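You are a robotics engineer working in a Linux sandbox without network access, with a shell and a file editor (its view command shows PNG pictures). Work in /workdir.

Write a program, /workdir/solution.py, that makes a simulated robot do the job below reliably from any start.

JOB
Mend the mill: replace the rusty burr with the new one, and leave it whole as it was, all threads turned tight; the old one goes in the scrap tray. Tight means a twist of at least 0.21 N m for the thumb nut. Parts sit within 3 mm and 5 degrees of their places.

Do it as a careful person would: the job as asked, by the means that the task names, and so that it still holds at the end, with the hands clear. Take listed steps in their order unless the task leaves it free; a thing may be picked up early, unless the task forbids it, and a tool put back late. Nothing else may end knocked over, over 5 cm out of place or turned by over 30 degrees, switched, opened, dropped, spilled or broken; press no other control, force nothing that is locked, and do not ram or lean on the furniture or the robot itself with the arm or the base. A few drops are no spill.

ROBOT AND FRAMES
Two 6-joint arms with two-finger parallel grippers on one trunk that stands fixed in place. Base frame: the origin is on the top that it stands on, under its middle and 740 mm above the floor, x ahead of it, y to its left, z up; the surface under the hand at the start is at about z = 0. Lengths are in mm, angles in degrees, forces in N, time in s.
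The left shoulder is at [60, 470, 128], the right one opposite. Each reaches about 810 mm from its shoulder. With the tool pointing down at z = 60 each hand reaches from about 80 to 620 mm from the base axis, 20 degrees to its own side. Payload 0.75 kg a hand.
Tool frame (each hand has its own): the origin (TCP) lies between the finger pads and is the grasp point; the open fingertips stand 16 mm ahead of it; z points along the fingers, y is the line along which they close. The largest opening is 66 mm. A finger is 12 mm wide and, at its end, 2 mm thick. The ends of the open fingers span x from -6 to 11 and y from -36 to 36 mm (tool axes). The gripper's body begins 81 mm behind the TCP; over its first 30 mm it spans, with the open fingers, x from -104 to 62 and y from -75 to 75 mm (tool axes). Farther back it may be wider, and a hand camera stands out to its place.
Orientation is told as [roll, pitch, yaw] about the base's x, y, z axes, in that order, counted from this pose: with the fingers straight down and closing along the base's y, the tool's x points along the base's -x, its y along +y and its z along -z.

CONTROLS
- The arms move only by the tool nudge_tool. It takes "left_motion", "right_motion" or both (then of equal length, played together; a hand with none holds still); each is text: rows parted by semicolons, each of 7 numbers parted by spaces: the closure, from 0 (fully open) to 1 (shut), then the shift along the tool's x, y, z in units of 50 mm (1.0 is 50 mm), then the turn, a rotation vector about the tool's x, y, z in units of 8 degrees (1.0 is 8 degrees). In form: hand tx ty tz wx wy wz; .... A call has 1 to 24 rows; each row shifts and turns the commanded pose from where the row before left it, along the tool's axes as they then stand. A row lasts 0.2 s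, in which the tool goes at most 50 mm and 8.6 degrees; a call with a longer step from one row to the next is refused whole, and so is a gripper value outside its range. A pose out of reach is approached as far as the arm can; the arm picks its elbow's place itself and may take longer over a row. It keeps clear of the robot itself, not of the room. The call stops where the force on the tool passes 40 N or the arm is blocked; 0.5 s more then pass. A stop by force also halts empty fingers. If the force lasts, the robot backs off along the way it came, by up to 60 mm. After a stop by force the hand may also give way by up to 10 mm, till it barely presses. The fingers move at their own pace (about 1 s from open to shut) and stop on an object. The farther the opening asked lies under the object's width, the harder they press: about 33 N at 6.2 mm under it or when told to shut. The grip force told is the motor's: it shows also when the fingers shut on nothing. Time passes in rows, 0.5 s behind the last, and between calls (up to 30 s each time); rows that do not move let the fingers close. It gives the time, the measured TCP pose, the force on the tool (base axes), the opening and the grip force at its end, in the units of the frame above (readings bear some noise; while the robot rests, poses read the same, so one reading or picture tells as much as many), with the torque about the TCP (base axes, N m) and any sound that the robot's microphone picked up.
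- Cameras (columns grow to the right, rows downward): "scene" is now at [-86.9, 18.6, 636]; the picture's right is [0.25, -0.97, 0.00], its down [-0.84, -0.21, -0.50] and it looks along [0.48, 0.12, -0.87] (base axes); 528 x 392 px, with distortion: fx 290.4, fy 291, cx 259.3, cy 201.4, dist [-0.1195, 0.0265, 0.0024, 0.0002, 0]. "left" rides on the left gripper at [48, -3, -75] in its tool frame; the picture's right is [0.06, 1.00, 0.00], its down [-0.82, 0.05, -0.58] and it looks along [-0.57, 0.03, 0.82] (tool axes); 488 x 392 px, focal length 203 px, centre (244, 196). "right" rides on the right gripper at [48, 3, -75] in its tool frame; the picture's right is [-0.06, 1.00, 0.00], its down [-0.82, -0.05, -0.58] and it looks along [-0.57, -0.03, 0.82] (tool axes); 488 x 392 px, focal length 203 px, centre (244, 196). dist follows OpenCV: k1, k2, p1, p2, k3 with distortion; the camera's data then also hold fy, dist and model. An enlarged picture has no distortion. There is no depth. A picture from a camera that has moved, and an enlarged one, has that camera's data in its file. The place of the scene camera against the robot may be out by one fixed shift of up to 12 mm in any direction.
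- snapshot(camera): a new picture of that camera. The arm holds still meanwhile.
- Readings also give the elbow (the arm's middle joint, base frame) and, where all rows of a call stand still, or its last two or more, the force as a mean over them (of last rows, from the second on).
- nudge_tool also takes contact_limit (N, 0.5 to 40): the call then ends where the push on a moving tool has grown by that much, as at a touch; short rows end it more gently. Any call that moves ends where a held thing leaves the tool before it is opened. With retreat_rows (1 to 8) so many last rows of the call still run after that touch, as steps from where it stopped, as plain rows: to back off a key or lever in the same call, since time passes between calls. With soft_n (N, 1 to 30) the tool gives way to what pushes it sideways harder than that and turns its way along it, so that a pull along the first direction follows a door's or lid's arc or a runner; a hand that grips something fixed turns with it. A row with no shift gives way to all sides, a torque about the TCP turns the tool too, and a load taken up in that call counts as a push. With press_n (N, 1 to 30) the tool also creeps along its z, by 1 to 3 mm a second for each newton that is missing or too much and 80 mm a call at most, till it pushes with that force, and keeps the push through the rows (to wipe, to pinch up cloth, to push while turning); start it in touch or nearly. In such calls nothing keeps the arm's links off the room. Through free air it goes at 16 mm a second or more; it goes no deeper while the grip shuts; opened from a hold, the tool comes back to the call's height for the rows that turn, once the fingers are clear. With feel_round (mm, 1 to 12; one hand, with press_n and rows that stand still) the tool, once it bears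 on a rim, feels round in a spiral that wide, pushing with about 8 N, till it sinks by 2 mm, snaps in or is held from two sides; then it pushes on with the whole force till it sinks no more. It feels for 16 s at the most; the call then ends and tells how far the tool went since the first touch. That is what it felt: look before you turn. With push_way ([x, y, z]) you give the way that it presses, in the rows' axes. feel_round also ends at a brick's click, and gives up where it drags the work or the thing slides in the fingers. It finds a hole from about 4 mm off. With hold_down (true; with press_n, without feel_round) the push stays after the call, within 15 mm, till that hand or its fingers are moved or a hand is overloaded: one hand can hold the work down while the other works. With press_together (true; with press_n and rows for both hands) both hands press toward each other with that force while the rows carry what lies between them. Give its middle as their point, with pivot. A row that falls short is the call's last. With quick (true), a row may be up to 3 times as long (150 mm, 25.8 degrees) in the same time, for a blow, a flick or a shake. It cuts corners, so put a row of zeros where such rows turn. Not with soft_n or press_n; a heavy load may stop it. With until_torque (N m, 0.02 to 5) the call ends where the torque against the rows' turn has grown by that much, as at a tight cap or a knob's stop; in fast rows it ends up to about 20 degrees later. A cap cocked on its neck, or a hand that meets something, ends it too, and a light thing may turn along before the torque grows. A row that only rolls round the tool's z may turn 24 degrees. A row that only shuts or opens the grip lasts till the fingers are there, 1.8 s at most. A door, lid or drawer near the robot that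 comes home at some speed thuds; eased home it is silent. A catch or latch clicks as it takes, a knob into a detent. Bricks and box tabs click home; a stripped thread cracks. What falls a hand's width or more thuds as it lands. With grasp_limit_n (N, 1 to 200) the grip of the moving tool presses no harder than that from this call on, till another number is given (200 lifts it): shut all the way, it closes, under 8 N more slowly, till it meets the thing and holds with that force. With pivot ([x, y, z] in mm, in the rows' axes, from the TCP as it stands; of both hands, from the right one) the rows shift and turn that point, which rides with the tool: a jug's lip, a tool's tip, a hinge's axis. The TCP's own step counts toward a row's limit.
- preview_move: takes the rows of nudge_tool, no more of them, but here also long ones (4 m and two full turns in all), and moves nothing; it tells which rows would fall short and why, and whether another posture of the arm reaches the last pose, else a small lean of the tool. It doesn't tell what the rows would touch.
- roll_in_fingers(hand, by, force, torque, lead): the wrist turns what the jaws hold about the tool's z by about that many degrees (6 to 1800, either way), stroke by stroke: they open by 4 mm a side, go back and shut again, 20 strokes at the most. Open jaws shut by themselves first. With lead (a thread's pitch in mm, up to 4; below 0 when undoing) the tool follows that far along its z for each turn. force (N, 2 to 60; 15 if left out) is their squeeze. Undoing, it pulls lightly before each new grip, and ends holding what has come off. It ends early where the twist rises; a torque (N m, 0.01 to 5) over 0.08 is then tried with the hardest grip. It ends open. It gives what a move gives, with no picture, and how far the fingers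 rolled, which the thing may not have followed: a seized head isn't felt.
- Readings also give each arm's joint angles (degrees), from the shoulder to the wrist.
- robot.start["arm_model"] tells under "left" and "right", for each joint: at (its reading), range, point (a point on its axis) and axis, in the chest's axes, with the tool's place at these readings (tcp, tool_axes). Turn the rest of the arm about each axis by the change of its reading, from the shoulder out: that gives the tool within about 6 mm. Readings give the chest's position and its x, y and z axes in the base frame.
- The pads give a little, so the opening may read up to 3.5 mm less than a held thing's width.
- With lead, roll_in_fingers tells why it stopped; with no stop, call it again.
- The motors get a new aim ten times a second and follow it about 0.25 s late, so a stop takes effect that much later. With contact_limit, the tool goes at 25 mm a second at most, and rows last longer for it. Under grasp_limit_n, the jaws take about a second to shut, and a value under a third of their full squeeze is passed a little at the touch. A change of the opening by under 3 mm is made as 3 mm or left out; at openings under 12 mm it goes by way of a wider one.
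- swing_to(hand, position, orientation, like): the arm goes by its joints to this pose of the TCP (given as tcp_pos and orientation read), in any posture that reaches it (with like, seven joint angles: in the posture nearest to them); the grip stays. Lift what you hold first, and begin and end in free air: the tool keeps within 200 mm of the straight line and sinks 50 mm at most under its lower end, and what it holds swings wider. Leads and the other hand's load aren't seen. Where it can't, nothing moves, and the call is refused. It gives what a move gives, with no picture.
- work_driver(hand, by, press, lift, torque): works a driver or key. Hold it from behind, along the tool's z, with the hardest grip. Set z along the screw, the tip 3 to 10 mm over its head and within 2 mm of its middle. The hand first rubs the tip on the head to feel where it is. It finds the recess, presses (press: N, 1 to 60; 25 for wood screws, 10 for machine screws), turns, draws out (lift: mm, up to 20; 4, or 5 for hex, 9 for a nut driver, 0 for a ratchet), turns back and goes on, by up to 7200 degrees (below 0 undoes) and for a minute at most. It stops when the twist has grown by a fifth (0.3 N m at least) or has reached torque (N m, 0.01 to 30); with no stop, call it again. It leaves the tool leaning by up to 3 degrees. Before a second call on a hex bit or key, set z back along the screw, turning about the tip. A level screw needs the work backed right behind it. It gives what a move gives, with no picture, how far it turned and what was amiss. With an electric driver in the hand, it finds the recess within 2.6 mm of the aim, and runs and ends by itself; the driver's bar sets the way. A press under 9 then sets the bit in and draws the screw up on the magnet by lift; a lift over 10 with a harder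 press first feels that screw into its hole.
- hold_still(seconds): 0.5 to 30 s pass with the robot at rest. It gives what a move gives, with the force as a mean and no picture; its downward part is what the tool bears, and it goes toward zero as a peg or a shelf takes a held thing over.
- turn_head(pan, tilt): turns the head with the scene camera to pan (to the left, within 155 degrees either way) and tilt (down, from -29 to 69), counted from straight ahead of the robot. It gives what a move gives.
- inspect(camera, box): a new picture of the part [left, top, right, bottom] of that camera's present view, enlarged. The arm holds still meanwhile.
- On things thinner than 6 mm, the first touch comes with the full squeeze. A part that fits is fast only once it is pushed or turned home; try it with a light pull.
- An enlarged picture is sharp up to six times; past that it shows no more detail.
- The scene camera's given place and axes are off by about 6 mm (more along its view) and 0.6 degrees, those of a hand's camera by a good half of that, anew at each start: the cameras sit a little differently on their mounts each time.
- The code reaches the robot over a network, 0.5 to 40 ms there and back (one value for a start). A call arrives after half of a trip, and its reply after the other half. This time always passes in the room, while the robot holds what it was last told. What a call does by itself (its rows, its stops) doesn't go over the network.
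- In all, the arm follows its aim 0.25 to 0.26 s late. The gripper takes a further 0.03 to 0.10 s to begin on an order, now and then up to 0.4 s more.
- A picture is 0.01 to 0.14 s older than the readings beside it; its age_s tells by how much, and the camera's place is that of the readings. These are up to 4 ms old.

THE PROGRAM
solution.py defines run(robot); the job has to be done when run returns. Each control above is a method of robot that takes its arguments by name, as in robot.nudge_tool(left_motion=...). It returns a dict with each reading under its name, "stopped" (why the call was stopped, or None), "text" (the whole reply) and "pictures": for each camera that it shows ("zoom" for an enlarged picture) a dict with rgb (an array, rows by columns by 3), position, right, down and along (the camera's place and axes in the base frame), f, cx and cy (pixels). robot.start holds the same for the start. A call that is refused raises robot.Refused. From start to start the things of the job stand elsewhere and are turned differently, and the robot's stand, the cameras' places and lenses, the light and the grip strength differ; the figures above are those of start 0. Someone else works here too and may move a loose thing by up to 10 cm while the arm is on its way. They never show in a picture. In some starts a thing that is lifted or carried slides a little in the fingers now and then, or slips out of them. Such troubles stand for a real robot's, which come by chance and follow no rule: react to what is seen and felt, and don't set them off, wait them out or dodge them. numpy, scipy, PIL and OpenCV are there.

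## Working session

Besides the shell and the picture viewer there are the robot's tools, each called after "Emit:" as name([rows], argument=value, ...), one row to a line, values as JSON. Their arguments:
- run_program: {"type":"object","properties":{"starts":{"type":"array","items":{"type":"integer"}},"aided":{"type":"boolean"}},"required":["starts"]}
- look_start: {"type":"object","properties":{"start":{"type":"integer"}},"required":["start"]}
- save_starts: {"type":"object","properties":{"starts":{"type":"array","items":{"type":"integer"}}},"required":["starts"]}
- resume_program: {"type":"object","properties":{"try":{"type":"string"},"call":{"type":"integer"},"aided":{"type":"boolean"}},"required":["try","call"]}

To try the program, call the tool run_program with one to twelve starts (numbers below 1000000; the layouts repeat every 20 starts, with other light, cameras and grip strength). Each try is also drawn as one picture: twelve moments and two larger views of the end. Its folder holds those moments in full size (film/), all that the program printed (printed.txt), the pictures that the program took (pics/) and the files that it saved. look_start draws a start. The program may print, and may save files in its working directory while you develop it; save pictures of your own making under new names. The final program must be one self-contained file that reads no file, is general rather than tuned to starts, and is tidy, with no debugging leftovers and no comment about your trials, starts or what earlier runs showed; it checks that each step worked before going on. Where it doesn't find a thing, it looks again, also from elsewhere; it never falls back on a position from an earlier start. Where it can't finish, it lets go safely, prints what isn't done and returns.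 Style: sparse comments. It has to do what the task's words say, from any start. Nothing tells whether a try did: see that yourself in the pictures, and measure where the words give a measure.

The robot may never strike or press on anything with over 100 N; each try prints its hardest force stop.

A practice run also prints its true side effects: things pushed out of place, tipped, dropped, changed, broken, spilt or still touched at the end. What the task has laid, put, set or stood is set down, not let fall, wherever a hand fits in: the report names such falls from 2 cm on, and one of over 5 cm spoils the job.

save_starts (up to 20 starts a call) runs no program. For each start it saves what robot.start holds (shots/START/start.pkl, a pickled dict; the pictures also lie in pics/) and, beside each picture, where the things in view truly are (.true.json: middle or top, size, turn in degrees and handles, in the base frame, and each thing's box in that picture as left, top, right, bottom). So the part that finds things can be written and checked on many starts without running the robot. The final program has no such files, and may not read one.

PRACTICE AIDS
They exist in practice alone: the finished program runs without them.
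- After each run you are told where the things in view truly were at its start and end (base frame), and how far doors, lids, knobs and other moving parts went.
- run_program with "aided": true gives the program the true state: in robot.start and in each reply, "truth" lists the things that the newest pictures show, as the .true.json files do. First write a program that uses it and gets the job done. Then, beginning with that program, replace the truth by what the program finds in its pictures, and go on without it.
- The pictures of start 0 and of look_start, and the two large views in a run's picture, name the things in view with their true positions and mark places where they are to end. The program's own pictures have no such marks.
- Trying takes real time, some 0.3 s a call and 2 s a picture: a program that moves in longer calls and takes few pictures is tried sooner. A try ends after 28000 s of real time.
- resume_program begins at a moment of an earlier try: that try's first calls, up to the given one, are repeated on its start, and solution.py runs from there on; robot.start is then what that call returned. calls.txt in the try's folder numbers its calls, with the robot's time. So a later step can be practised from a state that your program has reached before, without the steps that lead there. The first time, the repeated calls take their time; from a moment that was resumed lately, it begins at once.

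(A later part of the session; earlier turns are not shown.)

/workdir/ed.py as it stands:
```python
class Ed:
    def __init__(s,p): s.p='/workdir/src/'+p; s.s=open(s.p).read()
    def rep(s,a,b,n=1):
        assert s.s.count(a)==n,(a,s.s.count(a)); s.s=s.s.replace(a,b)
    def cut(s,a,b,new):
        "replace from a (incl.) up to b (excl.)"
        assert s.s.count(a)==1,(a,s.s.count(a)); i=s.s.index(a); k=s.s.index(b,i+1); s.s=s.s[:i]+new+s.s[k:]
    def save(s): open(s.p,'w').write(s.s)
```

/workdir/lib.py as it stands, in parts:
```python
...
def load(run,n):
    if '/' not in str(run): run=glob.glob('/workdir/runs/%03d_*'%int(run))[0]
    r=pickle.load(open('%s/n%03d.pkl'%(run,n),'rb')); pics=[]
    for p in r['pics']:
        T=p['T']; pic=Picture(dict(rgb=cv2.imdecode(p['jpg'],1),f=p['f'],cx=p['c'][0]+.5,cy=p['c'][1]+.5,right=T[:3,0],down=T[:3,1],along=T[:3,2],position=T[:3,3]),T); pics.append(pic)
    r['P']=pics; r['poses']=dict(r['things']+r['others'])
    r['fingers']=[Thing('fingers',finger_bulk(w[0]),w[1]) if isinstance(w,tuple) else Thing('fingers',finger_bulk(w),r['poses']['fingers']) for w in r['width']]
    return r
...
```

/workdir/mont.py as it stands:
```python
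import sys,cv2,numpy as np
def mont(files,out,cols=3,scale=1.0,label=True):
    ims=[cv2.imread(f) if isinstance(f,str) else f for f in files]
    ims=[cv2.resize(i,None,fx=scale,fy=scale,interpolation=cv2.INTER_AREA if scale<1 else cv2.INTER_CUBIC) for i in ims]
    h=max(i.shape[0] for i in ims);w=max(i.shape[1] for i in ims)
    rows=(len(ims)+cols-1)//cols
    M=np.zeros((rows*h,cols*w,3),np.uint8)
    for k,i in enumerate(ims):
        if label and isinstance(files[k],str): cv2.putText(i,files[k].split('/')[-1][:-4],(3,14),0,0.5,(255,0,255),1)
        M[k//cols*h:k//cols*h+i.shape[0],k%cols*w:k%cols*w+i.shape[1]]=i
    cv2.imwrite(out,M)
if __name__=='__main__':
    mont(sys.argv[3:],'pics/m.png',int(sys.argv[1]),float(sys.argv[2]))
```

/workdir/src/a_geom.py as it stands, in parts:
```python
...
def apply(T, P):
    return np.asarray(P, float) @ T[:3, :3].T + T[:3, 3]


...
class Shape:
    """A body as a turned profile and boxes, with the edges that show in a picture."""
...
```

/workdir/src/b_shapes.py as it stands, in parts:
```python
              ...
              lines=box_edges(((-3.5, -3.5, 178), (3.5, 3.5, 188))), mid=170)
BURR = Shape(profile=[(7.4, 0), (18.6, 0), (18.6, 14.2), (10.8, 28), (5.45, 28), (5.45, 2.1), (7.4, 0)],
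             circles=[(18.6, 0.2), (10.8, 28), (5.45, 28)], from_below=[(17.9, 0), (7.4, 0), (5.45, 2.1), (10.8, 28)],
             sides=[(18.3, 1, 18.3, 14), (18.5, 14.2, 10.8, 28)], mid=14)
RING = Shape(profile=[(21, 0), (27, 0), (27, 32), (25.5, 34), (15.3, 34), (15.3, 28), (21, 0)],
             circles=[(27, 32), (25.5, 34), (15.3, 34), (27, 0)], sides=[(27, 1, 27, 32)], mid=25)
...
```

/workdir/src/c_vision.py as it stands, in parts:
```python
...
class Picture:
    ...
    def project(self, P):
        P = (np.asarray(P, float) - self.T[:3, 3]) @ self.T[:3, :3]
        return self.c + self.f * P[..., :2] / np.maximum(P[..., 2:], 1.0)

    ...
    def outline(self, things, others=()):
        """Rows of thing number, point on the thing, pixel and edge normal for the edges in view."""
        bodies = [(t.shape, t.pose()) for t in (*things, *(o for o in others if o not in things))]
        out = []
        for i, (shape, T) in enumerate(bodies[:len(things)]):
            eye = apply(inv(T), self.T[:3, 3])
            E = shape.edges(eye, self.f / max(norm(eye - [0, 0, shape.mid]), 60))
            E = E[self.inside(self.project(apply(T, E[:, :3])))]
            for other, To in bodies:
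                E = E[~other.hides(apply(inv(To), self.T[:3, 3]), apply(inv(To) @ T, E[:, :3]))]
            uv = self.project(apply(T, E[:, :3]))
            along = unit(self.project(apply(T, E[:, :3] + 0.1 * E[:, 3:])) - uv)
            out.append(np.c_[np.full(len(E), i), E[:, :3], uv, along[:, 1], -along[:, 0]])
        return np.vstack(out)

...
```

```bash
cd /workdir/runs/033_start4 && python3 ../../mont.py 3 1 n042_0*.jpg n045_0*.jpg n047_0*.jpg n062_1*.jpg n082_1*.jpg n032_1*.jpg; ls -la /workdir/pics/m.png; grep "NOTE 42 " log.txt | cut -c1-250
```

```text
-rw-r--r-- 1 agent agent 820077 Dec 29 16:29 /workdir/pics/m.png
[381] NOTE 42 recognise new burr 0.40 [ 127.28 -234.66   19.12] 65.88 [(0.4, 66), (0.37, 117), (0.16, 77), (0.34, 67), (0.3, 64), (0.3, 113), (0.25, 99), (0.28, 12)]
```

View /workdir/pics/m.png

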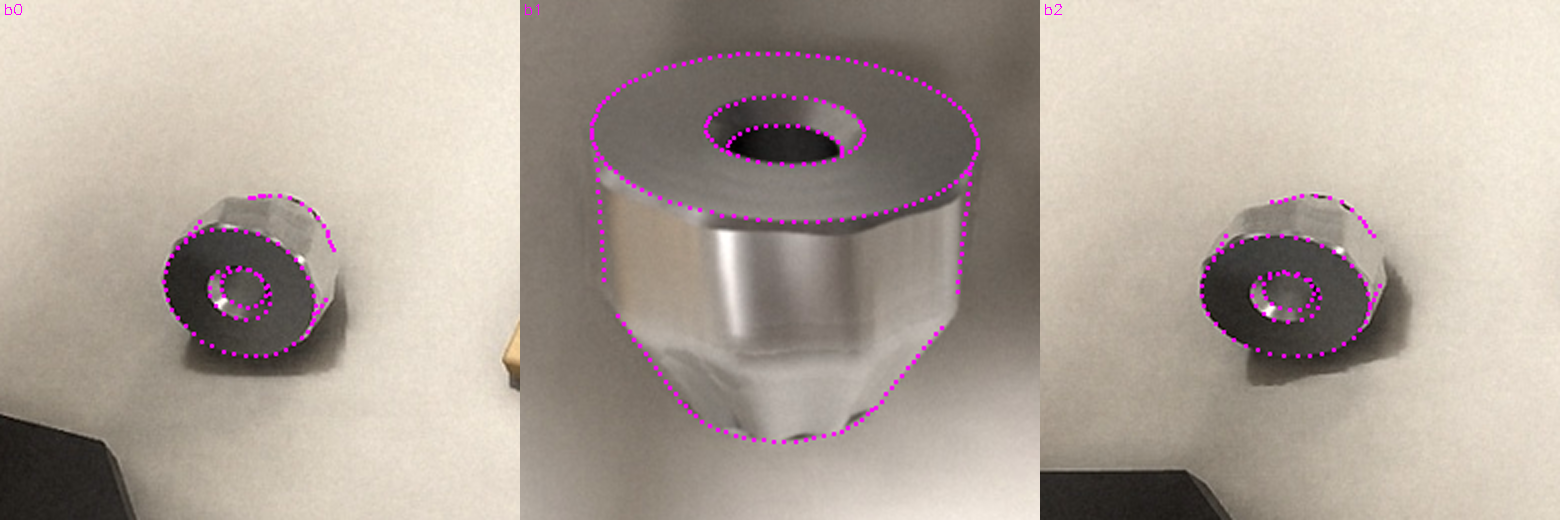

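```bash
cd /workdir && d=runs/033_start4; python3 mont.py 3 1 $d/n042_0*.jpg $d/n045_0*.jpg $d/n047_0*.jpg $d/n062_1*.jpg $d/n082_1*.jpg $d/n032_1*.jpg
```

```text
(no output)
```

View /workdir/pics/m.png

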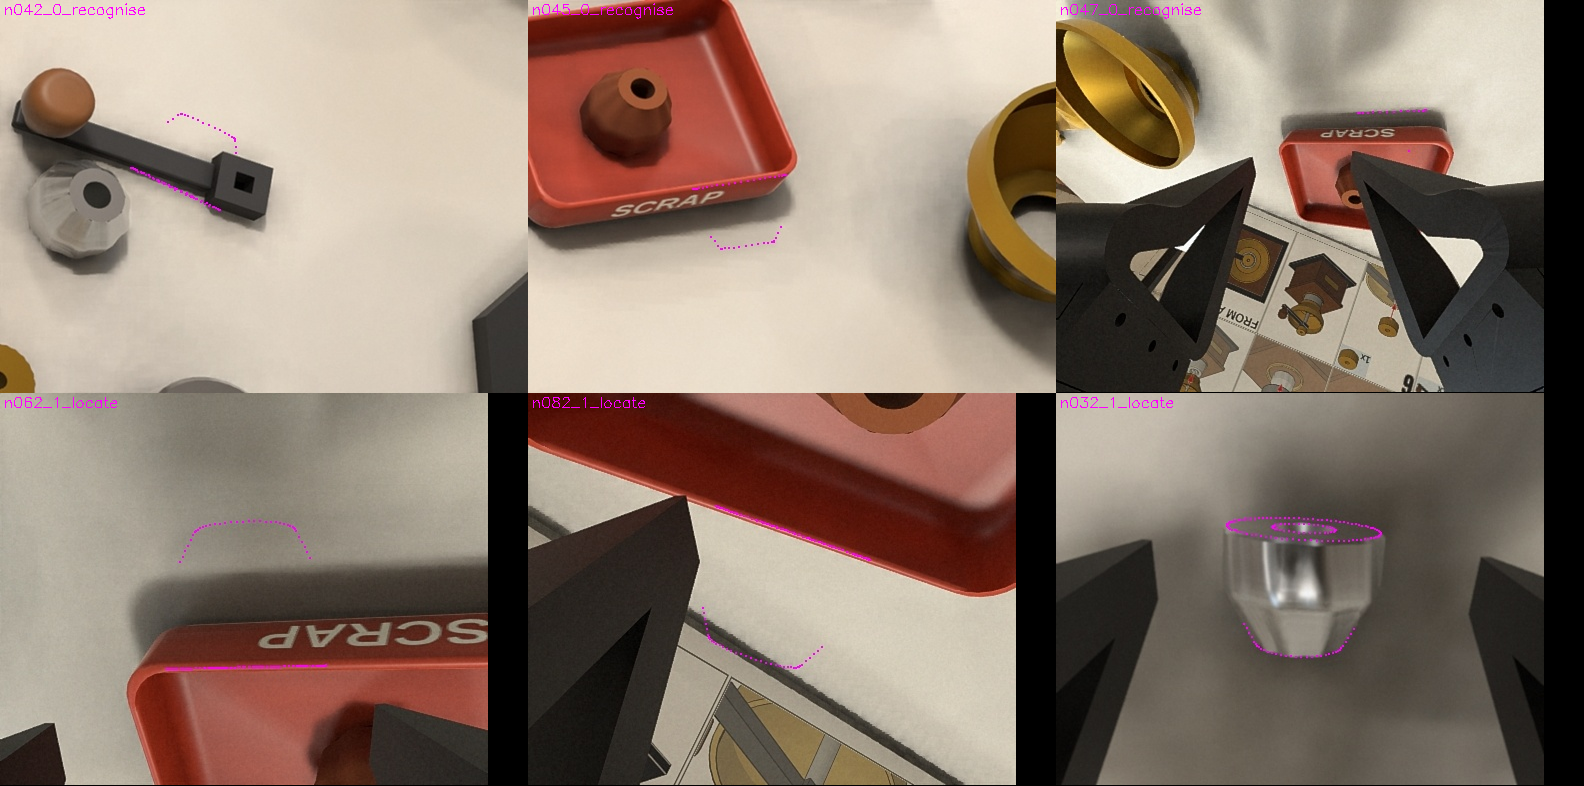

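```bash
cd /workdir && cat > /tmp/e1.py <<'E'
from ed import Ed
e=Ed('c_vision.py')
e.rep('''            uv = self.project(apply(T, E[:, :3]))
            along =''','''            E = E[np.sort(np.unique(self.project(apply(T, E[:, :3])) // 4 @ [1, 1000], return_index=True)[1])]
            uv = self.project(apply(T, E[:, :3]))
            along =''')
e.save()
e=Ed('b_shapes.py')
e.cut("BURR = Shape(","RING = Shape",'''BURR = Shape(profile=[(7.4, 0), (18.4, 0), (18.4, 14.5), (10.8, 28), (5.45, 28), (5.45, 2.1), (7.4, 0)],
             circles=[(18.5, 0.2), (10.8, 28), (5.45, 28)], from_below=[(17.9, 0), (7.4, 0), (5.45, 2.1), (10.8, 28)],
             sides=[(18.4, 1, 18.4, 14), (18.4, 14.5, 10.8, 28)], mid=14)
''')
e.save()
E
PYTHONPATH=. python3 /tmp/e1.py
for d in runs/0*; do n=$(grep -c "NOTE [0-9]* \(recognise\|locate\)" $d/log.txt 2>/dev/null); [ "$n" != "0" ] && echo -n "$(basename $d):$n "; done; echo; du -sh runs; df -h /workdir | tail -1; python3 - <<'E'
import pickle
r=pickle.load(open('/workdir/runs/033_start4/n042.pkl','rb')); print(r['truth'][:2], r['things'], [o[0] for o in r['others']])
E
```

```text
002_start1: 003_start0: 004_start0: 023_start1:1 024_start1:1 026_start1: 027_start1:5 029_start0:14 029_start12:1 029_start2:1 029_start5:1 030_start12:9 030_start2:14 030_start3:13 030_start5:8 030_start7:40 030_start9:10 031_start1:324 031_start12:157 031_start4:13 031_start6:8 031_start7:14 031_start9:10 032_start4:1 033_start4:76 
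2.8G	runs
/dev/vda        252G  4.2G   77G   6% /
[{'name': 'coffee mill', 'centre': [208.0, -21.0, 99.0], 'size': [150.0, 150.0, 198.0], 'yaw': -67.0, 'tilt': 0, 'foot_top_z': [0.0, 198.0]}, {'name': 'new burr', 'centre': [119.0, -210.0, 14.0], 'size': [38.0, 36.0, 28.0], 'yaw': 69.0, 'tilt': 0, 'foot_top_z': [0.0, 28.0]}] [('new burr', array([[ 3.84218867e-01,  3.21836586e-01,  8.65330615e-01,
         1.27280249e+02],
       [-1.39385728e-01,  9.46751470e-01, -2.90229688e-01,
        -2.34655552e+02],
       [-9.12659565e-01, -9.10301553e-03,  4.08619204e-01,
         1.91162925e+01],
       [ 0.00000000e+00,  0.00000000e+00,  0.00000000e+00,
         1.00000000e+00]]))] ['mill', 'shaft', 'rusty burr', 'ring burr', 'hopper', 'crank', 'thumb nut', 'fingers', 'fingers']
```

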